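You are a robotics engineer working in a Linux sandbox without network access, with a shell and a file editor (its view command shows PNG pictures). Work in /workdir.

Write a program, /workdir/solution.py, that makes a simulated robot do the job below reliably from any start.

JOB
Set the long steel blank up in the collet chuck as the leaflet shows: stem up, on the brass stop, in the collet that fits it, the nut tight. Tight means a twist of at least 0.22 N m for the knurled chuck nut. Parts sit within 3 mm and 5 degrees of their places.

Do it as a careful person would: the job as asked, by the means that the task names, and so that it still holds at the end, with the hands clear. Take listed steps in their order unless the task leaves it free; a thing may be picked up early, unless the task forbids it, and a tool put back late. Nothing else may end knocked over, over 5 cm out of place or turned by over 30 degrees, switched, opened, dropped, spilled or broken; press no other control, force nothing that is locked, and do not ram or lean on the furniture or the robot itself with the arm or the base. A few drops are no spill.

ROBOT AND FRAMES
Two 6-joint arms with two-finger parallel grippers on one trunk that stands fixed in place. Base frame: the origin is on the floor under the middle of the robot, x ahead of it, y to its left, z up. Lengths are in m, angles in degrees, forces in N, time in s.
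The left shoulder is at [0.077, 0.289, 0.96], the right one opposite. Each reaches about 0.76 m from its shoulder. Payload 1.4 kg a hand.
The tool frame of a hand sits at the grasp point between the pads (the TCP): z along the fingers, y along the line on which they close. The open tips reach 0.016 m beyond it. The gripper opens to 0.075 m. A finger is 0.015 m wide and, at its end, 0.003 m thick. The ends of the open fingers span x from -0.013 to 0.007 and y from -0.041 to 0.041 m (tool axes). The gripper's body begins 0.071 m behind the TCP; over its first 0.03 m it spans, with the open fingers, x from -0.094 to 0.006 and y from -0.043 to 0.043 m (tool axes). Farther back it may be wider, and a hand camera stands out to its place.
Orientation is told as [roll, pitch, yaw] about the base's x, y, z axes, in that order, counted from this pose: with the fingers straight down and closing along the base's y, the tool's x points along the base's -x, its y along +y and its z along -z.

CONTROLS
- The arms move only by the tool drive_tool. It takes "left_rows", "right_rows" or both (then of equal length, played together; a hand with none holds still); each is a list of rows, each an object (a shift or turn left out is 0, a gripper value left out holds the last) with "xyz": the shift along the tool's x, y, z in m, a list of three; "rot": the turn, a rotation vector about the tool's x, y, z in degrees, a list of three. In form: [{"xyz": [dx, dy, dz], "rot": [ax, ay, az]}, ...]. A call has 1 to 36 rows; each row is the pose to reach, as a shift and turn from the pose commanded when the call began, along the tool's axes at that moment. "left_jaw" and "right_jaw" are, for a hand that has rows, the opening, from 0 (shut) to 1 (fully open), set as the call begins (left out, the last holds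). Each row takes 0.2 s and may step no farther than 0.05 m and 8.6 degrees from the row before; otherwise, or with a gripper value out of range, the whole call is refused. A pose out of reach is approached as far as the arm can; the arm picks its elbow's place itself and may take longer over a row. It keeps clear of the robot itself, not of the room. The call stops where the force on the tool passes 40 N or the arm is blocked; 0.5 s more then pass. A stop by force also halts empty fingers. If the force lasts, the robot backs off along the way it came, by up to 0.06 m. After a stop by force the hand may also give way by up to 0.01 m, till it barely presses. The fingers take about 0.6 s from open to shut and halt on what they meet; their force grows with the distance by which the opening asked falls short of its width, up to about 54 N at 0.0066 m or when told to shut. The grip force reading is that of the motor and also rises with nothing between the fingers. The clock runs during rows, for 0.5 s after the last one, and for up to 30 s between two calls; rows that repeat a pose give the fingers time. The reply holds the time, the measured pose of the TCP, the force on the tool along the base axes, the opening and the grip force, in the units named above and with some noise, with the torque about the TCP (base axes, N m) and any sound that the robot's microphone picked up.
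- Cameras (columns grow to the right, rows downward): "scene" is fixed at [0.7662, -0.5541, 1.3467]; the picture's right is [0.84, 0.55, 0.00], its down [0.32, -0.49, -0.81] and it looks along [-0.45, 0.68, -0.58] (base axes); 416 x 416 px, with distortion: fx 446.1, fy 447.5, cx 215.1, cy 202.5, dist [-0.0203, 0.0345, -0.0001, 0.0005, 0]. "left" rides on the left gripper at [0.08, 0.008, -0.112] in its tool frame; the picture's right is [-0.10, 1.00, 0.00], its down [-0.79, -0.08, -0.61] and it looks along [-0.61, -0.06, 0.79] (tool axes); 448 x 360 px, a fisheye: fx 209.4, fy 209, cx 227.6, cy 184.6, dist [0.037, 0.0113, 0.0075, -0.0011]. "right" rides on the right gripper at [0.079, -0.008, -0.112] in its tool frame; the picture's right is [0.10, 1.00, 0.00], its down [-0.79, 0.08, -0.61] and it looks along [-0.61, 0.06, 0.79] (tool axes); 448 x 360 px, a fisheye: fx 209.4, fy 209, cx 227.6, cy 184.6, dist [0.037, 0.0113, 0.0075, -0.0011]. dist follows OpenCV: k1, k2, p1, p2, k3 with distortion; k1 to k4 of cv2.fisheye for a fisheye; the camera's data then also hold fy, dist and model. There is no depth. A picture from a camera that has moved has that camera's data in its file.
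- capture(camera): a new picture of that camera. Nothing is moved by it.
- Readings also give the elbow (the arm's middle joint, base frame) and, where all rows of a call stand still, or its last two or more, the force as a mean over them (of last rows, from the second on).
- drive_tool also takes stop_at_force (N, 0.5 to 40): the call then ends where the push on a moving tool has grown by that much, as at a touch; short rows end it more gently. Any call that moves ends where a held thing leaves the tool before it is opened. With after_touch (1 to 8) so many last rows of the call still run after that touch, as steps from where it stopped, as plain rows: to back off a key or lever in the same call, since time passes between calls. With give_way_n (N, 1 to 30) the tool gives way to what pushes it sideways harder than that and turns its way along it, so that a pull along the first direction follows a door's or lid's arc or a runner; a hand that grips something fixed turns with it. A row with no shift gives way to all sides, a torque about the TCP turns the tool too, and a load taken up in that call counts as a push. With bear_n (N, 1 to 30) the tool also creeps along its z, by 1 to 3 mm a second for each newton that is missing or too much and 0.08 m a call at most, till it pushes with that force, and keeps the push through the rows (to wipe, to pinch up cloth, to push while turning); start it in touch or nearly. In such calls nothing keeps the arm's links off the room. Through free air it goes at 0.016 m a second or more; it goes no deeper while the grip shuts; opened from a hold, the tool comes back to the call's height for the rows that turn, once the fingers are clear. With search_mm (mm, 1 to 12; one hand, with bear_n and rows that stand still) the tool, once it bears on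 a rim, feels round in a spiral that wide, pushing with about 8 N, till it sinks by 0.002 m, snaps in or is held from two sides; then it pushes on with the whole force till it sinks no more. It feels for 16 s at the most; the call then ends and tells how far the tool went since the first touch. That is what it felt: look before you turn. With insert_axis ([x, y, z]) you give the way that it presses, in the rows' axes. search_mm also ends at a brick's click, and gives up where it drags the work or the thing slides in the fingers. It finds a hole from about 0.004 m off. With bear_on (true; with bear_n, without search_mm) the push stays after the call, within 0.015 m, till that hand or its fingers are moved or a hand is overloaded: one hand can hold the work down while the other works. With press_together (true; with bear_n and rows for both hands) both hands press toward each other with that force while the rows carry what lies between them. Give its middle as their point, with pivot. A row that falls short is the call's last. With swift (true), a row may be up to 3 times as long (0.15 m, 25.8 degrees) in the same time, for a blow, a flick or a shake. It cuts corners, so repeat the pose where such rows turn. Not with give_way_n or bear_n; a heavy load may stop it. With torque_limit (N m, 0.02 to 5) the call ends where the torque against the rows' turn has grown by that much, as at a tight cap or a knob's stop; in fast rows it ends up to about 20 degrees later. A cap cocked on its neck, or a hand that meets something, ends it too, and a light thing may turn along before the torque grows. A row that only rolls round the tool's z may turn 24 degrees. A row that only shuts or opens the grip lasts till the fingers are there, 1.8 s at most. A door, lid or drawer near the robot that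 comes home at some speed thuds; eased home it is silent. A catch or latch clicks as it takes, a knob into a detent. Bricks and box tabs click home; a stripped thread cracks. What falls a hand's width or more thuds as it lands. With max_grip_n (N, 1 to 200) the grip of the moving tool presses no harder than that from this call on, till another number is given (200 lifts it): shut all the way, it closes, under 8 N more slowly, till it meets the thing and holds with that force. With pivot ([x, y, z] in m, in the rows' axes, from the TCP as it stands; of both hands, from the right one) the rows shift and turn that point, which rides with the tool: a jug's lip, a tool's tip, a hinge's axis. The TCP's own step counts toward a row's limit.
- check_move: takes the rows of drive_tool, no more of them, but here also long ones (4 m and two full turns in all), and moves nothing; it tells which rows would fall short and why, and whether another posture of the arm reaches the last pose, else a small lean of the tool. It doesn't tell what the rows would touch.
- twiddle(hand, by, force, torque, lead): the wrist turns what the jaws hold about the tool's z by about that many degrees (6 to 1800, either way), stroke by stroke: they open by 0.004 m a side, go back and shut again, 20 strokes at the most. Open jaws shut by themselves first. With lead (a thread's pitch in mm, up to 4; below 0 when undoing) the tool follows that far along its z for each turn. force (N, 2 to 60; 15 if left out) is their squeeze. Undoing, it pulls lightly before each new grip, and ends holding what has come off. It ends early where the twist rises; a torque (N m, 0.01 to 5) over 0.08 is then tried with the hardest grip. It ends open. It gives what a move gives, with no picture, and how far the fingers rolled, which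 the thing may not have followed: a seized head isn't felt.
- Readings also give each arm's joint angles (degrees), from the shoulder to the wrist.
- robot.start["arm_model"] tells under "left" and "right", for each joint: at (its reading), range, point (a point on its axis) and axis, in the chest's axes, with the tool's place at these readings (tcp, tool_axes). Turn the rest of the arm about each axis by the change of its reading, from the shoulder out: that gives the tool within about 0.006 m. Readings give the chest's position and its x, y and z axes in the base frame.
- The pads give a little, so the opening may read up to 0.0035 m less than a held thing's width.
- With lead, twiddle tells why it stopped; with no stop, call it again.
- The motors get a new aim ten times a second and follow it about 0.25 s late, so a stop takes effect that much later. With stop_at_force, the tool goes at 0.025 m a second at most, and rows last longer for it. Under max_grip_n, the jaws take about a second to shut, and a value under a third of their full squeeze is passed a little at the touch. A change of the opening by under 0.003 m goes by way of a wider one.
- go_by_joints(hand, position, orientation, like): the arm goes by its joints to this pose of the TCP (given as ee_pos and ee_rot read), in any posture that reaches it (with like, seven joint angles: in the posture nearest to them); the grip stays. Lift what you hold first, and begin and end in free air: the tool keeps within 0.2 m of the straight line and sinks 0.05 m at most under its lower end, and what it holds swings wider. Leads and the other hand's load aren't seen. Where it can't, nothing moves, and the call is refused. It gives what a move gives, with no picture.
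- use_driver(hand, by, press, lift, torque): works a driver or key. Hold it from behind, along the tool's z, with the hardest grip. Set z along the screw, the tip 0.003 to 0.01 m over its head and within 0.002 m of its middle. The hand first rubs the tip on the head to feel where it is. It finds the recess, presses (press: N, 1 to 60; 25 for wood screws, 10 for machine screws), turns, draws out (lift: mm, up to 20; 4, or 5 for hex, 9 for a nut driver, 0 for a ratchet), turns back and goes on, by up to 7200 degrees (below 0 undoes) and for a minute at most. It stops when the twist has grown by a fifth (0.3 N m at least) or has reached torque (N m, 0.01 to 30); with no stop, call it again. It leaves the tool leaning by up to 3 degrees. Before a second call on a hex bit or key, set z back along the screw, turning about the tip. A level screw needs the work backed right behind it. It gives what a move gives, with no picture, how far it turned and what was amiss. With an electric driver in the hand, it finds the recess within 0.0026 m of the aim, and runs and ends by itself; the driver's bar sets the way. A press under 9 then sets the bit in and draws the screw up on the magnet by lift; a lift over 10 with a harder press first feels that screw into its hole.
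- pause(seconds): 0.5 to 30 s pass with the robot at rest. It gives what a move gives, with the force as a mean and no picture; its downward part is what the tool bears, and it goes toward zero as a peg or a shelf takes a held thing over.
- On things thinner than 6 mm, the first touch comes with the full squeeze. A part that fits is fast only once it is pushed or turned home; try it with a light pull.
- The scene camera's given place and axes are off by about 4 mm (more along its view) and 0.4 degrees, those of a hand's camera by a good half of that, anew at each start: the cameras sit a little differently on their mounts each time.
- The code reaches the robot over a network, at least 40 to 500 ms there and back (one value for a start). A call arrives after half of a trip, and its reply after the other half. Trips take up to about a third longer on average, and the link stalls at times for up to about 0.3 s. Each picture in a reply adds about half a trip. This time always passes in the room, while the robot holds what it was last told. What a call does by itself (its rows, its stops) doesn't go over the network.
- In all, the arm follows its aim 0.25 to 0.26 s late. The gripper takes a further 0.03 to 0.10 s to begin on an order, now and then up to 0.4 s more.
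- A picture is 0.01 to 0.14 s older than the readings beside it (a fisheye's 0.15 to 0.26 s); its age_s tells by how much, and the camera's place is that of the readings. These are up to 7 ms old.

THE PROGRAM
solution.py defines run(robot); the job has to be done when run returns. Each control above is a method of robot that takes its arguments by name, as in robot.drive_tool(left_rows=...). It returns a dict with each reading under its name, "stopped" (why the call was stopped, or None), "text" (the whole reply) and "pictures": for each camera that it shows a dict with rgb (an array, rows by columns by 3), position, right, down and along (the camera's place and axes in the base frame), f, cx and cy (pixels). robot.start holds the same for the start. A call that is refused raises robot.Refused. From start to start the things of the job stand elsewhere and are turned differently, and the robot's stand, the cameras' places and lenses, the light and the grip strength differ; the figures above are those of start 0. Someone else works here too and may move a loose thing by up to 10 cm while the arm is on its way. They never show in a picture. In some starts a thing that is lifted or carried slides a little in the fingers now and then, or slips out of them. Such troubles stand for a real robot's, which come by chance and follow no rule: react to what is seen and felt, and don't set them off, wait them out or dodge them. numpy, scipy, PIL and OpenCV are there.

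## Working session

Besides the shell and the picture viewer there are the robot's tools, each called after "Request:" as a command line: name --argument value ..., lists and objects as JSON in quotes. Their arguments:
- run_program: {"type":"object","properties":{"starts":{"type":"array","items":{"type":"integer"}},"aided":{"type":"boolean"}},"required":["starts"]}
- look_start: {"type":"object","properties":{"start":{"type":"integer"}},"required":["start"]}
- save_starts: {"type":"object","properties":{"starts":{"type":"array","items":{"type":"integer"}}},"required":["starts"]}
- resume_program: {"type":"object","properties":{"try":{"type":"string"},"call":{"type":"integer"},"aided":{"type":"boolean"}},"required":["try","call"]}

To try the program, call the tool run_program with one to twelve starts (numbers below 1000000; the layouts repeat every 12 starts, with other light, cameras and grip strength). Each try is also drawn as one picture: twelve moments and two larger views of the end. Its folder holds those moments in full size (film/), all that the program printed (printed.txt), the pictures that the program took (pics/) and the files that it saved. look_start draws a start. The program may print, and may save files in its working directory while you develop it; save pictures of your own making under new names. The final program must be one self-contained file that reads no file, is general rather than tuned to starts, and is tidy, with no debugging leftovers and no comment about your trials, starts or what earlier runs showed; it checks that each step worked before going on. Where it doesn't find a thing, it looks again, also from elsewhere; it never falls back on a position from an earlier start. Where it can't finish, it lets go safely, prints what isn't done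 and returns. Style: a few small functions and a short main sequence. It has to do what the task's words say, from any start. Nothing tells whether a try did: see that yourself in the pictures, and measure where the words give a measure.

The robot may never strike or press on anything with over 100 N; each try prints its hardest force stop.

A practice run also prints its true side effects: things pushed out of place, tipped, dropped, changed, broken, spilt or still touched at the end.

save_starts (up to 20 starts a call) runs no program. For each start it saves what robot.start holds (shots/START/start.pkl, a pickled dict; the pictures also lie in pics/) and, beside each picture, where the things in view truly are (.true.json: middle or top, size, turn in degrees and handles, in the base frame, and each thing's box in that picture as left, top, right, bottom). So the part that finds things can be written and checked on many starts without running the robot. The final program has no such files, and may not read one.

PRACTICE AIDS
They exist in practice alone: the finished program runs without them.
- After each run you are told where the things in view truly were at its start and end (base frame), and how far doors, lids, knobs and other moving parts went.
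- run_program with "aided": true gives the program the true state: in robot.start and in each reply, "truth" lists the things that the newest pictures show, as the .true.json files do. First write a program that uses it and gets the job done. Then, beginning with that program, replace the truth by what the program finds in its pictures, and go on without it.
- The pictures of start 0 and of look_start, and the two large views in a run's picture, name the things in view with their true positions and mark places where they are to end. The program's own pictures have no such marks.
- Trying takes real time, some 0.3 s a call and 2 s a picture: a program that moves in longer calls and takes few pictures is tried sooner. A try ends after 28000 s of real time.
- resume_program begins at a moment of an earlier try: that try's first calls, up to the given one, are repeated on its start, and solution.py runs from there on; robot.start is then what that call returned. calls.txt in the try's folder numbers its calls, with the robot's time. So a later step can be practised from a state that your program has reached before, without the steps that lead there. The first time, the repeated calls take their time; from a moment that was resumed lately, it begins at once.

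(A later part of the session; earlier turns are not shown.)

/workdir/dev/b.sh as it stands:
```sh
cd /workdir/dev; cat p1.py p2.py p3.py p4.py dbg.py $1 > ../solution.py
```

```bash
cd /workdir/dev; cat p3.py
```

```text
# ---------------------------------------------------------------- the parts

def margins(x, y, z, roll, pitch):
    """How far a part may be shifted (mm) and tilted (degrees) about the place where it is gripped."""
    return np.array([x * MM, y * MM, z * MM, roll * DEG, pitch * DEG, 1e-6])


LOOSE = margins(4, 4, 4, 8, 8)


class Patch:
    """A turned piece of a part: its colour, the share of it that has this colour, and what it is seen on."""

    def __init__(self, colour, fill, ground, radius, low, high):
        self.colour, self.fill, self.ground, self.middle = colour, fill, ground, (low + high) / 2 * MM * Z
        circle = heading(np.arange(12) * 30 * DEG)
        heights = np.interp(circle[:, :1], [-0.7, 0.7], [low, high]) * Z
        self.probes = np.r_[0.7 * radius * circle + 0.85 * heights + 0.15 * heights.mean(0),
                            (radius + 5) * circle + heights + 3 * circle[:, :1] * Z] * MM

    def likeness(self, views, places, axis, alone=True):
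        """For each of these places of the part's foot, how much the views look like the piece, alone on its ground."""
        total, weight = 0, 0.2 * len(views) ** 0.5
        for view in views:
            sight = places - view.camera()[:3, 3]
            side = unit(np.cross(axis, sight))
            axes = np.stack([np.cross(axis, side) * np.sign(sight @ axis)[:, None], side, axis + 0 * side], 1)
            colours = view.colours(places[:, None] + self.probes @ axes)
            seen, same, ground = (mask.reshape(-1, 2, 12).mean(2).T for mask in
                                  (np.isfinite(colours[0]), self.colour(*colours), self.ground(*colours)))
            (inside, outside), ground = same / (seen + 1e-3), ground[1] / (seen[1] + 1e-3)
            like = np.minimum(inside / self.fill, 1) * ((1 - outside) ** 2 * np.minimum(0.45 + ground, 1)) ** alone
            total, weight = total + like * seen.prod(0), weight + seen.prod(0)
        return total / weight


class Outline:
    """The outline of a convex turned piece of a part, at which a tint falls off."""

    def __init__(self, tint, *profile):
        self.tint, self.solid = tint, turned_solid(*profile)

    def marks(self, view, frame):
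        """Points of the part along the outline in a view, and the outward normals in the picture."""
        pixels = view.pixels(placed(frame, self.solid))
        hull = cv2.convexHull(np.float32(pixels), returnPoints=False)[:, 0]
        hull = np.r_[hull, hull[0]]
        sides = np.diff(pixels[hull], axis=0)
        run = np.r_[0, np.cumsum(norm(sides, axis=1))]
        spots = np.arange(0.01, run[-1], 2.5)
        points = np.transpose([np.interp(spots, run, column) for column in self.solid[hull].T])
        return points, unit(sides[np.searchsorted(run, spots) - 1] @ [[0, -1], [1, 0]])

    def contrast(self, view, pixels, normals):
        fall = view.tone(self.tint, pixels - normals) - view.tone(self.tint, pixels + normals)
        return np.clip(np.nan_to_num(fall if fall.ndim == 2 else norm(fall, axis=2)) / 25, -0.3, 1 / self.tint.ndim)


class Band(Outline):
    """A painted band round a part; its two edges show where it faces the camera."""

    def marks(self, view, frame):
        first, second = self.solid.reshape(2, -1, 3)
        face = unit(np.cross(np.cross(Z, first), second - first))
        shown = (face * unit(placed(inv(frame), view.camera()[:3, 3]) - first)).sum(1) > 0.3
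        points, across = np.r_[first[shown], second[shown]], np.r_[second[shown], first[shown]]
        here, onward, beyond = (view.pixels(placed(frame, at)) for at in (points, points + np.cross(Z, points) / 99, across))
        normals = unit(onward - here) @ [[0, -1], [1, 0]]
        return points, normals * np.sign(((here - beyond) * normals).sum(1, keepdims=True))


class Part:
    """A turned part. Its frame lies at its foot, z along its axis. Sizes (mm) are its radius, its length and where it is
    gripped; heights those of its foot where it stands, meets the chuck, is let go and sits; looks the tilts at which it
    can rest, each with the patches that it then shows, the usual one first."""

    def __init__(self, belief, name, sizes, heights, looks, outlines, sleeve=None):
        self.belief, self.name, self.looks, self.outlines, self.sleeve = belief, name, looks, outlines, sleeve
        self.radius, self.length, self.grip = np.multiply(sizes, MM)
        self.stand, self.rim, self.drop, self.seat = np.multiply(heights, MM)
        self.rim_spheres = turned_solid((sizes[0] - 3, 3), (sizes[0] - 3, sizes[1] / 3))[::8]
        self.anchor, self.holder, self.fallen, self.sleeved = None, None, False, False
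        belief.put(name + " swell", np.zeros(3), 0.5)

    def put(self, frame, doubt, holder=None):
        """Take the part to be at this pose, within these margins."""
        self.anchor, self.holder, self.sleeved = inv(holder.tcp()) @ frame if holder else frame, holder, False
        self.belief.put(self.name, np.zeros(6), doubt)

    def conform(self, sigma):
        """If the part is where it was put, within these margins, hold it to that; tell whether it is."""
        off = self.belief[self.name]
        doubt = self.belief.spread(self.name) + np.diag(sigma ** 2 + margins(0.7, 0.7, 0.7, 1.5, 1.5) ** 2)
        log('  conform', self.name, round(off @ inv(doubt) @ off, 1), (off[:5] / [MM, MM, MM, DEG, DEG]).round(1))
        if off @ inv(doubt) @ off > 16:
            return False
        self.belief.update([self.name], lambda: (self.belief[self.name] / sigma)[:, None] / 10, trust=10)
        return True

    def rests_flat(self):
        """Hold the part to the level on which it was found; heights are less sure far from the chuck."""
        level = 1 + (norm(self.foot()[:2] - self.belief["chuck"][:2]) / 0.11) ** 2
        return self.conform(margins(level, 99, 99, 99, 1) if is_lying(self.frame()) else margins(99, 99, level, 0.5, 0.5))

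    def frame(self):
        frame = self.anchor @ pose(self.grip * Z) @ pose(*self.belief[self.name].reshape(2, 3)) @ pose(-self.grip * Z)
        return self.holder.tcp() @ frame if self.holder else frame

    def foot(self):
        return self.frame()[:3, 3]

    def middle(self):
        return placed(self.frame(), self.length / 2 * Z)

    def shows_in(self, view):
        """Whether a view shows the part's colour where the part is taken to be."""
        frame = self.frame()
        patch = min(self.looks, key=lambda look: abs(np.cos(look[0] * DEG) - frame[2, 2]))[1]
        return patch.likeness([view], frame[None, :3, 3], frame[:3, 2], alone=False)[0] > 0.15

    def posts(self):
        frame = self.frame()
        spine = placed(frame, np.linspace(0, self.length * Z, 6)[0 if frame[2, 2] < 0.9 else 5:])
        return [(x, y, self.radius, z + self.radius * norm(frame[:2, 2])) for x, y, z in spine]

    def attitudes(self, tilt, level):
        """Its poses when it rests with this tilt at this height over the bench. The stop's two ends are alike."""
        height = {0: self.grip, 180: self.length - self.grip}.get(tilt, self.radius)
        turns = [0] if tilt % 180 == 0 else range(90, 270, 15) if self.name == "stop" else range(0, 360, 15)
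        return [pose((BENCH + level + height) * Z, turn * DEG * Z) @ pose(turn=tilt * DEG * Y) @ pose(-self.grip * Z)
                for turn in turns]


def is_lying(frame):
    return abs(frame[2, 2]) < 0.7


def make_parts(belief):
    brass, black = Patch(is_brass, 0.9, is_green, 8, 0, 30), Patch(is_black, 0.85, is_green, 21, 0, 24)
    head, band = Patch(is_red, 0.35, is_green, 12.8, 26, 36), Patch(is_red, 0.3, is_green, 18, 27.5, 27.5)
    cone, shank = Patch(is_steel, 0.6, is_green, 10, 0, 22), Patch(is_steel, 0.6, is_green, 6, 0, 60)
    stem = Patch(is_black, 0.3, lambda r, g, b: g > 55, 2.1, 66, 85)
    tail, sleeve = Patch(is_steel, 0.7, is_green, 10.3, 0, 0), Patch(is_white, 0.55, is_grey, 10.5, 0, 15)
    return [Part(belief, "stop", (8.3, 30, 23), (0, 76, 66, 20), [(0, brass), (90, brass)],
                 [Outline(YELLOW, (6.8, 0), (7.8, 1), (7.8, 28.5), (6.4, 29.8))]),
            Part(belief, "collet", (13, 36, 30), (0, 76, 56, 50), [(0, head), (82, head, cone), (180, tail, band)],
                 [Band(RED, (10.25, 35.8), (7.55, 35.8)), Band(RED, (12.3, 25.7), (12.8, 29.5)),
                  Outline(ANY_TINT, (8.35, 0), (12.8, 29), (10.1, 35.8))]),
            Part(belief, "blank", (6, 85, 49), (10, 86, 54, 50), [(0, stem, sleeve), (0, stem), (90, stem, shank)],
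                 [Outline(-BRIGHT, (2.1, 66.5), (2.1, 83.6)), Outline(ANY_TINT, (5, 0), (5.8, 1), (5.8, 61.8), (2.1, 66.5))],
                 [sleeve, Outline(BRIGHT, (11, 0.5), (11, 14.5))]),
            Part(belief, "nut", (21, 26, 15), (0, 93, 70, 68), [(0, black), (90, black), (180, black)],
                 [Outline(-BRIGHT, (20.9, 0), (20.9, 20), (16.5, 25.3)), Outline(ANY_TINT, (7.1, 25.3))])]


def spot(bench, views, part, level, tilt, *patches):
    """Where views of the work place look most like a part that rests at this level with this tilt: (likeness, frame)."""
    centre, attitudes = bench.chuck(0) + 0.08 * bench.leaflet[:3, 0], part.attitudes(tilt, level)
    places = grid(np.r_[centre[:2], placed(attitudes[0], patches[0].middle)[2]], 0.36, 2 * MM)
    votes = sum(cv2.dilate(np.uint8(patches[0].colour(*colours)), np.ones((11, 11))) - 0.5 * np.isfinite(colours[0])
                for colours in (view.colours(places) for view in views))
    places = places[votes > 0][bench.vacant(places[votes > 0])]
    if not len(places):
        return
    feet = [places - attitude[:3, :3] @ patches[0].middle for attitude in attitudes]
    like = np.prod([[patch.likeness(views, at, attitude[:3, 2]) for at, attitude in zip(feet, attitudes)]
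                    for patch in patches], 0) ** (1 / len(patches))
    for _ in range(2):
        turn, best = np.unravel_index(like.argmax(), like.shape)
        distance = norm(places - places[best], axis=1)
        peak = (distance < 0.007) & (like[turn] >= 0.9 * like.max())
        yield like.max(), pose(feet[turn][peak].mean(0), rotvec(attitudes[turn]))
        like[:, distance < 0.03] = 0


GUESSES = np.random.default_rng(0).normal(size=(1000, 6))


def snap(view, part, outlines):
    """The likely change of a part's pose at which its outlines meet the most contrast in a view."""
    frame, camera, best = part.frame(), view.camera(), np.zeros((1, 6))
    marks = [outline.marks(view, frame) for outline in outlines]
    root = np.linalg.cholesky(part.belief.spread(part.name) + np.diag([1, 1, 1, 0, 0, 0]) * MM ** 2)
    for spread in (1.2, 0.4, 0.15):
        guesses = np.r_[best, np.resize(best, GUESSES.shape) + spread * GUESSES]
        shift, turn = np.split((guesses @ root.T)[:, None], 2, axis=2)
        score = -0.005 * (guesses ** 2).sum(1) * sum(len(points) for points, _ in marks)
        for outline, (points, normals) in zip(outlines, marks):
            moved = placed(frame, points + shift + np.cross(turn, points - part.grip * Z))
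            score += outline.contrast(view, view.pixels(moved, camera), normals).sum(1)
        best = guesses[np.argsort(-score)[:5]]
    return root @ best[0]


def fit(view, part):
    """Fit a part's outlines to a view; tell the share of them that was found there, or 0 if it is too small."""
    belief, swell = part.belief, part.name + " swell"
    outlines = part.outlines + part.sleeve[1:] if part.sleeved else part.outlines
    belief.loosen(swell, 0.22, keep=0.9)
    belief.loosen(part.name, margins(0.5, 0.5, 0.5, 0.1, 0.1))
    prior = belief.mean.copy(), belief.cov
    belief.mean[belief.slots[part.name]] += snap(view, part, outlines)
    for reach in (2.5, 2):
        rows, in_sight = [], []
        for n, outline in enumerate(outlines):
            points, normals = outline.marks(view, part.frame())
            pixels = view.pixels(placed(part.frame(), points))
            found, steep = steepest(lambda at: view.tone(outline.tint, at, 200), pixels, normals, reach)
            rows.append(np.c_[points, normals, found, np.full(len(found), n)][steep > 5])
            in_sight += list(np.isfinite(view.at(pixels)[:, 0]))
        points, normals, found, which = np.split(np.concatenate(rows), [3, 5, 7], axis=1)
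        belief.mean, belief.cov = prior[0].copy(), prior[1]
        if len(points) < 12 or np.mean(in_sight) < (0.3 if part.holder else 0.6):
            return 0

        def misfit():
            miss = (view.pixels(placed(part.frame(), points)) - found) * normals
            return (miss.sum(1, keepdims=True) + belief[swell][which.astype(int)]) / 0.3

        belief.update([part.name, swell], misfit, trust=0.3)
    share = (abs(misfit()) < 2.5).sum() / sum(in_sight)
    note_fit(view, part, found, points, share, misfit(), which)
    if share < 0.4:
        belief.mean, belief.cov = prior
    return share * (share >= 0.4)


def fit_views(views, part, frame, again=True):
    """Fit a part that rests at about this pose to several views; tell how well they show it there."""
    part.put(frame, LOOSE)
    if part.sleeve and frame[2, 2] > 0.9 and part.sleeve[0].likeness(views, frame[None, :3, 3], Z)[0] > 0.25:
        part.put(frame, margins(4, 4, 4, 1.5, 1.5))
        part.sleeved = True
    shares = [fit(view, part) for view in sorted(views, key=lambda view: norm((view.camera() - frame)[:3, 3]))]
    flat = again and part.rests_flat()
    log('fit_views', part.name, np.array(shares), flat)
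    if again and not flat and part.fallen:
        return fit_views(views, part, part.frame(), again=False)
    part.belief.loosen(part.name, margins(3, 3, 2, 0.3, 0.3) if flat and not is_lying(frame) else margins(3, 3, 3, 4, 4))
    return np.mean(sorted(shares)[-3:]) * (1 if flat else 0.85)


def locate(bench, views, part, least):
    """Search the whole work place for a part: (score, frame) of the best find, which is kept if it scores enough."""
    before = part.anchor if part.anchor is None else part.frame()
    rests = product((0, BOARD), part.looks) if part.fallen else [(part.stand, part.looks[0])]
    spotted = sorted((find for level, look in rests for find in spot(bench, views, part, level, *look)), key=lambda find: -find[0])
    for like, f in spotted[:6]: log('spot', part.name, round(like, 2), placed(f, part.length / 2 * Z).round(4) * 1000, f[:3, 2])
    fitted = [(like ** 0.5 * fit_views(views, part, frame), frame) for like, frame in spotted if like > max(0.2, spotted[0][0] / 2)]
    score, frame = max([(0, before)] + fitted, key=lambda find: find[0])
    if score > least:
        fit_views(views, part, frame)
    elif fitted:
        part.put(before, LOOSE)
    log('locate', part.name, round(score, 2), *([] if part.anchor is None else [placed(part.frame(), part.length / 2 * Z).round(4) * 1000, part.frame()[:3, 2]]), tr(part.name))
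    return score, frame


def look_round(bench, point):
    """Views of a place on the bench from several sides, by the hand that is best placed for it."""
    point = np.r_[point[:2], BENCH + 0.02]
    arm = min(bench.arms, key=lambda arm: abs(point[1] - 0.3 * arm.sign) - 0.2 * arm.calibrated - 0.2 * (arm is bench.arm))
    use(bench, arm)
    views = [bench.look(arm)]
    for turn, lean in ((-35, 15), (0, 5), (35, 15)):
        goals = (vantage(bench, arm, point, bearing(arm, point) + turn * DEG, lean * DEG, back) for back in (0.14, 0.2, 0.27))
        goal = next((goal for goal in goals if goal is not None), None)
        if goal is not None:
            travel(bench, arm, goal, JAW)
            views.append(bench.look(arm))
    return views


def hunt(bench, part):
    """Look for a part where it last was, then all over the work place. A doubtful find gets a closer look."""
    last = [] if part.anchor is None else [part.middle()]
    for point in last + [bench.chuck(0) + bench.leaflet[:3, :2] @ shift for shift in ((0.08, 0), (0.1, -0.15), (0.08, 0.12))]:
        for least in (0.5, 0.33):
            views = look_round(bench, point)
            score, frame = locate(bench, views, part, least)
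            if score > least:
                for other in [other for other in bench.loose if other is not part]:
                    locate(bench, views, other, 0.6)
                return
            part.fallen = True
            if score < 0.15:
                break
            point = placed(frame, part.length / 2 * Z)
    raise Trouble(f"the {part.name} was not found")
```

```bash
cd /workdir/dev; cat p4.py; cat dbg.py
```

```text
# ---------------------------------------------------------------- taking a part

PAD, SQUEEZE, BUMP, REGRIP = 0.009, 40, 22, 5
OPENINGS = ((0.018, 0, 0), (0.009, 0.002, 2.5), (0.008, 0.006, 9))  # spare width, safety margin given up, extra effort


def use(bench, arm):
    """Make an arm the working one."""
    if arm is not bench.arm:
        park(bench, bench.arm)
        bench.arm = arm
    if not arm.calibrated:
        calibrate(bench, arm)
    if not arm.calibrated:
        bench.arms.remove(arm)
        raise Lost(f"the {arm.side} hand does not see the chuck")


def grip_at(height, yaw, lean):
    """The pose of the TCP, in a part's frame, with the pads at this height."""
    return hand_pose(height * Z, yaw * DEG, lean * DEG) @ pose(-PAD * Z)


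def backed(tcp):
    """The pose from which the hand comes to a grip."""
    return pose(0.018 * Z) @ tcp @ pose(-0.03 * Z)


def effort(bench, arm, poses, width, but, slack=0):
    """How awkward it is to work through these poses."""
    total = 0
    for tcp in poses:
        total += strain(bench, arm, tcp, width, but, slack=slack) if total < np.inf else 0
    return total + norm(arm.readings_at(poses[0])[4:]) ** 2 / 4 if total < np.inf else total


def plan_seating(bench, arm, part, grip):
    """The best pose of a part, held with this grip, where it is let go in the chuck: (effort, frame)."""
    frames = [pose(bench.chuck(part.drop), turn * DEG * Z) for turn in range(0, 360, 10)]
    return min(((effort(bench, arm, [frame @ grip, pose(0.07 * Z) @ frame @ grip], 2 * part.radius + 0.012, ["nose"]), frame)
                for frame in frames), key=lambda option: option[0])


def over_floor(part, frame, tcp, width):
    """A grip drawn back until the open fingers clear what the part rests on; None if they would then miss it."""
    centre = placed(frame, part.grip * Z)
    tips = placed(tcp, np.concatenate([(FINGER[1:4] + width / 2 * Y) * [1, side, 1] for side in (1, -1)])) - centre
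    if not is_lying(frame):
        return pose(max(0, 0.002 - tips[:, 2].min() - (part.grip if frame[2, 2] > 0 else part.length - part.grip)) * Z) @ tcp
    up = unit(np.cross(frame[:3, 2], tcp[:3, 1]))
    up *= np.sign(up[2])
    lift = max(0, 0.0015 - part.radius - tips[:, 2].min()) / up[2]
    return pose(lift * up) @ tcp if (tips @ up).min() + lift < -0.0015 else None


def holds(bench, part, frame, step=5):
    """The ways to hold a part that rests at a pose: {(arm, lean to the part's axis): (effort, pose of the TCP, opening)}."""
    found, level = {}, np.arctan2(frame[2, 1], frame[2, 0]) / DEG * is_lying(frame)
    for yaw, lean, arm in product(range(0, 360, 2 * step), range(-180, 180, step), bench.arms):
        grip = frame @ grip_at(part.grip, level + yaw, lean)
        for spare, slack, cost in OPENINGS if grip[2, 2] < -0.55 and arm.room(grip) > 0 else ():
            width, cost = 2 * part.radius + spare, cost + 8 * abs(grip[2, 1]) * is_lying(frame)
            tcp, least = over_floor(part, frame, grip, width), found.get((arm, lean), [np.inf])[0]
            if tcp is not None and cost < least:
                cost += effort(bench, arm, [tcp, backed(tcp), pose(0.025 * Z) @ tcp], width, [part.name], slack)
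                if cost < least and bench.clearance(arm.spheres(tcp, 2 * part.radius), [part.name]) > 0.002 - slack:
                    found[arm, lean] = cost, tcp, width
    return found


def free_spots(bench, part):
    """A few places on the bare bench, well off its front edge, with room round them and near the robot."""
    def awkwardness(place):
        room = bench.clearance(np.r_[place + 0.05 * Z, 0][None], [part.name])
        return 0.3 * min(norm(place - arm.shoulder) for arm in bench.arms) - min(room, 0.06)

    places, spots = grid(bench.chuck(0), 0.25, 0.01), []
    votes = sum(is_green(*colours) - 0.5 * np.isfinite(colours[0]) for colours in (view.colours(places) for view in bench.views))
    bare = share(votes > 0, 0, 0.012 + max(part.grip, part.radius), 0.01) > 0.97
    shifts = places - bench.chuck(0)
    for place in sorted(places[bare & (shifts @ bench.leaflet[:3, 0] > -0.03) & (norm(shifts, axis=2) < 0.19)], key=awkwardness):
        if all(norm(place - other) > 0.045 for other in spots):
            spots.append(place)
    return spots[:5]


def rests(bench, part):
    """For each pose in which a part could be put down, the ways to hold it there."""
    attitudes = [attitude for tilt in {look[0] for look in part.looks} for attitude in part.attitudes(tilt, 0)[::2]]
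    return [holds(bench, part, pose(place * [1, 1, 0]) @ attitude, 15) for place in free_spots(bench, part) for attitude in attitudes]


def plan_grip(bench, part):
    """The best way to take a part: the arm, the pose of the TCP, the opening and, if the part needs a new grip on its
    way to the chuck, the pose of the TCP at which to put it down."""
    def best(options):
        return min(((options[hold][0] + ahead[hold][0], hold) for hold in options if hold in ahead),
                   key=lambda option: option[0], default=(np.inf, None))

    ahead = {(arm, lean): (plan_seating(bench, arm, part, grip_at(part.grip, 0, lean))[0] + abs(lean) / 15, None)
             for arm in bench.arms for lean in range(-55, 61, 5)}
    here = holds(bench, part, part.frame())
    for options in rests(bench, part) * 3 if best(here)[0] > 2 * REGRIP else ():
        onward = best(options)[0] + REGRIP
        for ((arm, lean), (cost, tcp, _)), tilt in product(options.items(), range(-20, 21, 5)):
            hold, cost = (arm, (lean + tilt + 180) % 360 - 180), cost + onward + (tilt / 10) ** 2
            if cost < ahead.get(hold, [np.inf])[0]:
                ahead[hold] = cost, tcp
    cost, hold = best(here)
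    if cost == np.inf:
        raise Trouble(f"the {part.name} is out of reach")
    log('plan', part.name, hold[0].side, hold[1], np.array([cost, here[hold][0]]), hold[0].readings_at(here[hold][1]) / DEG, 'roll', round(np.arcsin(here[hold][1][2, 1]) / DEG), 'spare', round((here[hold][2] - 2 * part.radius) * 1000), '' if ahead[hold][1] is None else ('VIA', (ahead[hold][1] @ inv(grip_at(part.grip, 0, hold[1])))[:3, 2:].T))
    return hold[0], *here[hold][1:], ahead[hold][1]


def watch(bench, arm, part):
    """Look at a part that rests somewhere; it must still be there."""
    view = bench.look(arm)
    if fit(view, part) < (0.4 if part.shows_in(view) else 0.55):
        raise Lost(f"the {part.name} is not where it was")
    part.rests_flat()


def settle(arm, miss, tolerance):
    """Shift the hand until miss(), the way that it has still to go, is short; tell whether it came there untouched."""
    gain, last = 1, np.zeros(3)
    for attempt in range(7):
        way = miss()
        log('   miss', way * 1000)
        if norm(way / tolerance) < MM * (1 + attempt / 3):
            return True
        gain, last = gain * 0.6 if way @ last < 0 else max(gain, 0.8), way
        if arm.drive(arm.line(pose(gain * way) @ arm.tcp(), 0.003), stop_at_force=BUMP):
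            break
    return False


def is_gripping(arm, part):
    return abs(arm.width + 0.001 - 2 * part.radius) < 0.003


def pick(bench, part):
    """Take a part; tell where to put it down if it needs a new grip."""
    def miss(aim):
        watch(bench, arm, part)
        return (aim(part.frame() @ grip) - arm.tcp())[:3, 3]

    for _ in range(3):
        (arm, tcp, width, rest), planned = plan_grip(bench, part), part.frame()
        grip = inv(planned) @ tcp
        use(bench, arm)
        travel(bench, arm, arm.ascent(backed(tcp))[3], width)
        watch(bench, arm, part)
        travel(bench, arm, backed(part.frame() @ grip))
        settle(arm, lambda: miss(backed), 5)
        if norm(rotvec(inv(planned) @ part.frame())) < 6 * DEG:
            break
    arm.drive(arm.line(part.frame() @ grip @ pose(-0.015 * Z), 0.005), stop_at_force=BUMP)
    watch(bench, arm, part)
    arm.drive(arm.line(part.frame() @ grip, 0.005), stop_at_force=BUMP)
    if settle(arm, lambda: miss(np.array), (1.3, 1.3, 1.5)):
        arm.drive([arm.tcp()] * 2, 0, max_grip_n=SQUEEZE)
    log('width', arm.width * 1000)
    if not is_gripping(arm, part):
        arm.drive([arm.tcp()] * 2 + arm.line(backed(arm.tcp()), 0.008), width)
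        raise Lost(f"the fingers did not get the {part.name}")
    held = inv(arm.tcp()) @ part.frame()
    held = pose(placed(held, part.grip * Z) * [1, 0, 1], np.arctan2(held[0, 2], held[2, 2]) * Y) @ pose(-part.grip * Z)
    part.put(arm.tcp() @ held, IN_HAND, arm)
    arm.held = part
    arm.drive(arm.line(pose(0.025 * Z) @ arm.tcp(), 0.005))
    return rest


def release(arm):
    arm.let_go()
    arm.drive(arm.line(backed(arm.tcp()), 0.008))


def put_down(bench, tcp=None):
    """Put what the working hand holds on the bench: with this pose of the TCP, or where it is easiest."""
    arm, part = bench.arm, bench.arm.held
    if tcp is None:
        lean = np.arctan2(*-part.anchor[[0, 2], 2]) / DEG
        options = [(cost + abs((other - lean + 180) % 360 - 180), tcp) for options in rests(bench, part)
                   for (holder, other), (cost, tcp, _) in options.items() if holder is arm]
        if not options:
            raise Trouble(f"there is no room to put the {part.name} down")
        tcp = min(options, key=lambda option: option[0])[1]
    lowest = min(placed(tcp @ part.anchor, outline.solid)[:, 2].min() for outline in part.outlines)
    tcp = pose(max(0, BENCH - lowest) * Z) @ tcp
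    travel(bench, arm, pose(0.025 * Z) @ tcp)
    bench.look(arm)
    arm.drive(arm.line(tcp, 0.004), stop_at_force=13)
    part.fallen = True
    release(arm)


# ---------------------------------------------------------------- seating a part

IN_HAND, SLID = margins(0.6, 0.2, 0.8, 0.3, 0.8), margins(1.5, 0.2, 4, 0.3, 3)


def track(bench, arm, part):
    """Look how a part sits in the fingers."""
    view = bench.look(arm)
    bench.belief.put(part.name, np.zeros(6), SLID)
    share, slid = fit(view, part), part.frame()
    bench.belief.put(part.name, np.zeros(6), IN_HAND)
    if share > fit(view, part) + 0.07:
        log('SLID')
        part.put(slid, IN_HAND, arm)
    note_held(bench, part)


def insert(bench, arm, part):
    """Carry a part to the chuck and lower it into place; tell whether it went in."""
    def miss():
        track(bench, arm, part)
        return frame[:3, 3] + (part.rim + 0.006 - part.drop) * Z - part.foot()

    def lower(height):
        goal = pose((height - part.drop) * Z) @ frame @ inv(part.frame()) @ arm.tcp()
        return not arm.drive(arm.line(goal, 0.004), stop_at_force=BUMP)

    top = max(post[3] for post in bench.posts["nose"]) - BENCH
    for attempt, offset in enumerate((0, 0, -0.0025, 0.0025)):
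        grip = inv(part.frame()) @ arm.tcp()
        frame = plan_seating(bench, arm, part, grip)[1]
        travel(bench, arm, pose((top + 0.02 - part.drop) * Z) @ frame @ grip)
        track(bench, arm, part)
        frame[:3, 3] = bench.chuck(part.drop) + offset * np.cross(arm.tcp()[:3, 1], Z)
        if lower(part.rim + 0.006) and settle(arm, miss, (0.6, 0.6, 4) if part.name in ("blank", "nut") else (1, 1, 4)):
            stopped = arm.drive(arm.line(pose(frame[:3, 3] - 0.001 * Z - part.foot()) @ arm.tcp(), 0.003), stop_at_force=9 + 2 * attempt)
            log('insert', bool(stopped), (part.foot() - bench.chuck(0)) * 1000, arm.force)
            if part.foot()[2] < BENCH + part.drop + 0.005:
                return True
    arm.drive(arm.line(pose((BENCH + top + 0.02 - part.foot()[2]) * Z) @ arm.tcp(), 0.008))
    return False


def seat_error(view, part):
    """How far over its seat a view shows a part in the chuck; infinite if it is not there."""
    part.put(pose(np.r_[part.belief["chuck"][:2], BENCH + part.seat]), margins(0.1, 0.1, 4, 2, 2))
    return part.foot()[2] - BENCH - part.seat if fit(view, part) else np.inf


def is_seated(bench, part):
    """Look whether a part sits in the chuck. The stop shows only from right above."""
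    arm, before = bench.arm, part.frame()
    yaw = bearing(arm, bench.chuck(0))
    if part.name == "stop":
        goals = (hand_pose(bench.chuck(0.1) + 0.06 * heading(yaw + turn * DEG), yaw + turn * DEG, lean * DEG)
                 for turn in range(-110, 111, 10) for lean in (-10, 0, 10))
        travel(bench, arm, min(goals, key=lambda goal: strain(bench, arm, goal, 0.05)), 0.05)
        brass = bench.look(arm).shows(is_brass, grid(bench.chuck(0.05), 0.004, MM)).mean()
        log('brass', brass, unit(bench.views[-1].camera()[:3, 3] - bench.chuck(0.05)))
        return brass > 0.5
    travel(bench, arm, vantage(bench, arm, bench.chuck(0.085), yaw, 25 * DEG, 0.08), 0.06)
    error = seat_error(bench.look(arm), part)
    log('seated?', part.name, round(error * 1000, 1))
    part.put(before, LOOSE)
    return abs(error) < 0.004


def seat(bench, part):
    """Bring a part into the chuck, wherever it is and whatever becomes of it on the way."""
    lost = part.anchor is None
    for _ in range(9):
        try:
            if lost:
                hunt(bench, part)
            rest = pick(bench, part)
            if rest is not None or not insert(bench, bench.arm, part):
                put_down(bench, rest)
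            else:
                release(bench.arm)
        except Lost as trouble:
            print(trouble)
            log('LOST', trouble)
        log_truth()
        if part.anchor is not None and norm((part.foot() - bench.chuck(0))[:2]) < 0.04 and is_seated(bench, part):
            bench.loose.remove(part)
            bench.posts["nose"].append((*bench.chuck(0)[:2], part.radius, BENCH + part.seat + part.length))
            return
        lost = True
    raise Trouble(f"the {part.name} could not be brought to the chuck")


# ---------------------------------------------------------------- the nut

PITCH, TIGHT_AT, NUT_OPENING, STEP = 1.5 * MM, 0.064, 0.054, 6
TWIST_STOP, TWIST_HELD = 0.4, 0.33  # N m; above the 0.22 asked for, since the wrist's friction shows in the reading


def nut_grip(bench, nut, level, yaw):
    return pose(bench.chuck(level)) @ grip_at(nut.grip, yaw, 0)


def plan_stroke(bench, nut):
    """The arm that turns the nut best, and the yaws of the hand through a stroke."""
    options = []
    for arm in [arm for arm in bench.arms if arm.calibrated]:
        cost = [effort(bench, arm, [nut_grip(bench, nut, level, yaw) for level in (TIGHT_AT, 0.095)], NUT_OPENING, ["nose"])
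                for yaw in range(0, 360, STEP)] * 2
        options += [(max(cost[first:first + count]) + 40 / count + 0.5 * (arm is not bench.arm), arm,
                     STEP * np.arange(first, first + count)[::-1]) for first in range(360 // STEP) for count in range(5, 26)]
    best = min(options, key=lambda option: option[0])
    if best[0] == np.inf:
        raise Trouble("no hand reaches the nut from above")
    log('stroke plan', best[1].side, best[0], best[2][[0, -1]])
    return best[1:]


def stroke(bench, nut, level, yaws):
    """Grip the nut, turn it through these yaws, let go and turn back; tell the twists that it bore if it came to a stop."""
    def at(yaw):
        return nut_grip(bench, nut, level + (yaw - yaws[0]) / 360 * PITCH, yaw)

    arm, twists = bench.arm, []
    arm.drive([at(yaws[0])] * 2, 0, max_grip_n=SQUEEZE)
    if not is_gripping(arm, nut):
        raise Trouble("the fingers did not get the nut on the chuck")
    if arm.drive([at(yaw) for yaw in yaws[1:]], torque_limit=TWIST_STOP):
        while len(twists) < 8 and sum(twist > TWIST_HELD for twist in twists) < 3:
            arm.drive([arm.tcp() @ pose(turn=2 * DEG * Z)] * 2)
            twists.append(arm.torque[2])
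    turned = -rotvec(arm.tcp() @ inv(at(yaws[0])))[2] / DEG
    log('stroke', round(turned), round(level * 1000, 1), arm.width, np.array(twists), arm.torque, arm.force)
    arm.drive([arm.tcp()], NUT_OPENING)
    arm.drive([at(yaw) for yaw in np.linspace(yaws[0] - turned, yaws[0], int(abs(turned) / 7) + 2)[1:]])
    return [twist for twist in twists if twist > TWIST_HELD]


def tighten(bench, nut):
    """Screw the nut down stroke by stroke until it holds the twist."""
    def measure(last):
        error = seat_error(bench.look(arm), nut)
        return nut.seat + error if abs(error) < 0.006 else last

    arm, yaws = plan_stroke(bench, nut)
    use(bench, arm)
    travel(bench, arm, nut_grip(bench, nut, nut.seat + 0.027, yaws[0]), NUT_OPENING)
    bench.look(arm)
    arm.drive(arm.line(nut_grip(bench, nut, nut.seat, yaws[0]), 0.005), stop_at_force=BUMP)
    levels, twists = [measure(nut.seat)], []
    while len(twists) < 3 and len(levels) * np.ptp(yaws) < 8 * 360:
        twists += stroke(bench, nut, levels[-1], yaws)
        levels.append(measure(levels[-1] - np.ptp(yaws) / 360 * PITCH))
    if len(twists) < 3 or np.ptp(levels) < PITCH:
        raise Trouble("the nut does not run down and come tight")
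    print(f"The nut went down by {np.ptp(levels) / MM:.1f} mm and bore {max(twists):.2f} N m.")


# ---------------------------------------------------------------- the job

def clear_hands(bench):
    """Put down what is still held, and take the working hand out of the way."""
    arm = bench.arm
    if arm.held:
        put_down(bench)
    arm.drive([arm.tcp()] * 2 + arm.ascent(arm.tcp())[:3], arm.width + 0.008)
    park(bench, arm)


def run(robot):
    bench = Bench(robot)
    stop, collet, blank, nut = bench.loose
    try:
        survey(bench)
        for part in (stop, collet, blank, nut):
            seat(bench, part)
        tighten(bench, nut)
    except (Trouble, robot.Refused) as trouble:
        undone = [f"the {part.name} is not on the chuck" for part in bench.loose] + ["the nut is not tight"]
        print(f"Stopped, since {trouble}. Not done: {', '.join(undone)}.")
    try:
        clear_hands(bench)
    except (Trouble, robot.Refused) as trouble:
        print(f"The hands are not clear, since {trouble}.")


# ---- development wrapper
import pickle as _pickle, time as _time, traceback as _tb
np.set_printoptions(suppress=True, linewidth=220, precision=2)
DBG = {'log': [], 'out': [], 'truth': {}}
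def log(*a): DBG['out'].append(f"[{len(DBG['log'])}] " + ' '.join(' '.join(str(x).split()) for x in a))
class _Rec:
    def __init__(s, robot):
        s.robot, s.start, s.Refused = robot, robot.start, robot.Refused
        DBG['truth'].update({t['name']: t for t in robot.start.get('truth', [])})
    def __getattr__(s, name):
        def call(**kw):
            r = getattr(s.robot, name)(**kw)
            DBG['log'].append([name, kw, r])
            DBG['truth'].update({t['name']: t for t in r.get('truth', [])})
            extra = [l for l in r['text'].split('\n') if not l.startswith(('left', 'right', 'chest', 'clock', 'taken', 'stops so far'))]
            if r['stopped'] or extra: log('   !', name, r['stopped'], extra)
            return r
        return call
_register = Bench.register
def _reg(self, view, seen):
    px = view.pixels(list(seen.values())); P = lambda: view.pixels(np.array([p for _, p in self.landmarks()])[list(seen)])
    a = norm(P() - px, axis=1); t = view.hand(); _register(self, view, seen); d = view.hand()
    DBG['log'][-1][2]['seen'] = ([self.landmarks()[i][0] for i in seen], list(seen), px)
    log('  reg', view.arm.side[0], ''.join(map(str, seen)), a.max().round(1), norm(P() - px, axis=1).max().round(1), ((d[:3, 3] - t[:3, 3]) * 1000).round(1))
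Bench.register = _reg
_look = Bench.look
def _lk(self, arm):
    v = _look(self, arm); DBG['log'][-1][2]['est'] = dict(q=v.q, width=v.width, hand=v.hand(), mount=arm.mount(), chuck=self.belief['chuck'], belief=(self.belief.mean.copy(), self.belief.cov.copy(), dict(self.belief.slots)))
    return v
Bench.look = _lk
TN = {'stop': 'depth stop', 'collet': 'red-ringed collet', 'blank': 'long steel blank', 'nut': 'knurled chuck nut'}
def tr(n):
    t = DBG['truth'].get(TN[n]); return t and f"{n}:{np.round(np.array(t['centre']) * 1000)} tilt {t['tilt']} yaw {t['yaw']}"
def log_truth(): log('truth', *[tr(n) for n in TN])
def note_fit(view, part, found, points, share, miss, which):
    DBG['last'] = (found, points, miss, which)
    f = part.frame(); DBG['log'][-1][2].setdefault('fits', []).append((part.name, f, found, view.pixels(placed(f, points)), view.pixels(placed(f, part.length / 2 * Z)), share))
    log('  fit', part.name, round(share, 2), 'mid', (placed(f, part.length / 2 * Z) * 1000).round(1), 'd', (part.belief[part.name][:5] / [MM, MM, MM, DEG, DEG]).round(1), 'swell', part.belief[part.name + ' swell'].round(1), tr(part.name))
def note_held(bench, part):
    t = DBG['truth'].get(TN[part.name]); c = DBG['truth'].get('collet board')
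    if not t: return
    ch = placed(pose(c['centre'], c['yaw'] * DEG * Z), [0.160, -0.054, 0]); f = part.frame()
    e = placed(f, part.length / 2 * Z) - bench.chuck(0) - (t['centre'] - np.r_[ch[:2], BENCH])
    log('  held', part.name, 'err', (e * 1000).round(1), 'tilt', round(np.degrees(np.arccos(f[2, 2])), 1), t['tilt'], 'foot', ((part.foot() - bench.chuck(0)) * 1000).round(1))
_run = run
def run(robot):
    DBG.update(log=[], out=[], truth={}); t = _time.process_time()
    try: _run(_Rec(robot))
    except Exception as e: DBG['out'].append(_tb.format_exc()); print('CRASH', repr(e)[:200])
    log('cpu', _time.process_time() - t)
    open('out.txt', 'w').write('\n'.join(DBG['out']) + '\n')
    _pickle.dump((robot.start, DBG['log']), open('log.pkl', 'wb'))
```

```bash
cd /workdir; sh dev/b.sh; mkdir -p dev/bak026; cp dev/p[1-4].py dev/bak026/; python3 -c "import ast;ast.parse(open('solution.py').read())"; cat dev/s.sh dev/r.sh dev/o.sh; ls runs | tail -8; df -h /workdir | tail -1
```

```text
#!/bin/sh
# s.sh PREFIX : one line a run
for d in $(ls -d /workdir/runs/$1* | sort -V); do echo "$(basename $d): $(awk '/plan (stop|collet|blank|nut)/{printf "| %s %s%s ", $3, substr($4,1,1), $5; h=0} /held/&&!/thing/{if(!h){s=$0; sub(/.*err /,"",s); sub(/ foot.*/,"",s); printf "%s ", s}; h=1} /SLID/{printf "SLID%s ",$1} /LOST/{printf "LOST%s ",$1} /insert True/{printf "BLOCK%s ",$1} /! drive/&&!/torque grew/{printf "!%s ",$1}' $d/out.txt)"; done
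#!/bin/sh
# r.sh PREFIX : recovery log
for d in $(ls -d /workdir/runs/$1* | sort -V); do echo "== $(basename $d)"; awk '/\] plan /{p=$3} /\] DROP/{p=$3} (/\] locate/&&$3==p)||/\] (plan|DROP|FAIL|brass|seated|SLID|insert True)/||/LOST/&&!/slipped/||/! drive/&&!/torque grew|held thing/{print} /\] plan /{h=0} /\] held/&&!h{print; h=1}' $d/out.txt | sed -E 's/array//; s/ None$//; s/ foot.*//; s/ yaw [-0-9.]*//; s/ ?\[ ?-?0\. -?0\. 1\.\ ?]//; s/(plan [a-z]+ [a-z]+ [-0-9]+ \[[^]]*\]) \[[^]]*\]/\1/; s/\[.stopped in.*//' | cut -c1-120; done
#!/bin/sh
# o.sh RUN first last
grep -v ' reg ' /workdir/runs/$1/out.txt | grep '^\[' | sed -E 's/swell \[[^]]*\]//; s/ tilt 0 yaw[^ ]* [-0-9.]*//g; s/ \[ ?-?0\. -?0\. 1\.\]//; s/stopped in row ([0-9]+) \([a-z]+ hand\): the (force|held thing|torque)[^[]*/STOP(\1 \2) /; s/\[.stopped in.*//' | awk -F'[][]' -v a=${2:-0} -v b=${3:-9999} '$2>=a && $2<=b' | cut -c1-160
025_start20
025_start22
026_start16
026_start17
026_start18
026_start20
026_start22
026_start24
/dev/vda        252G  5.4G   76G   7% /
```

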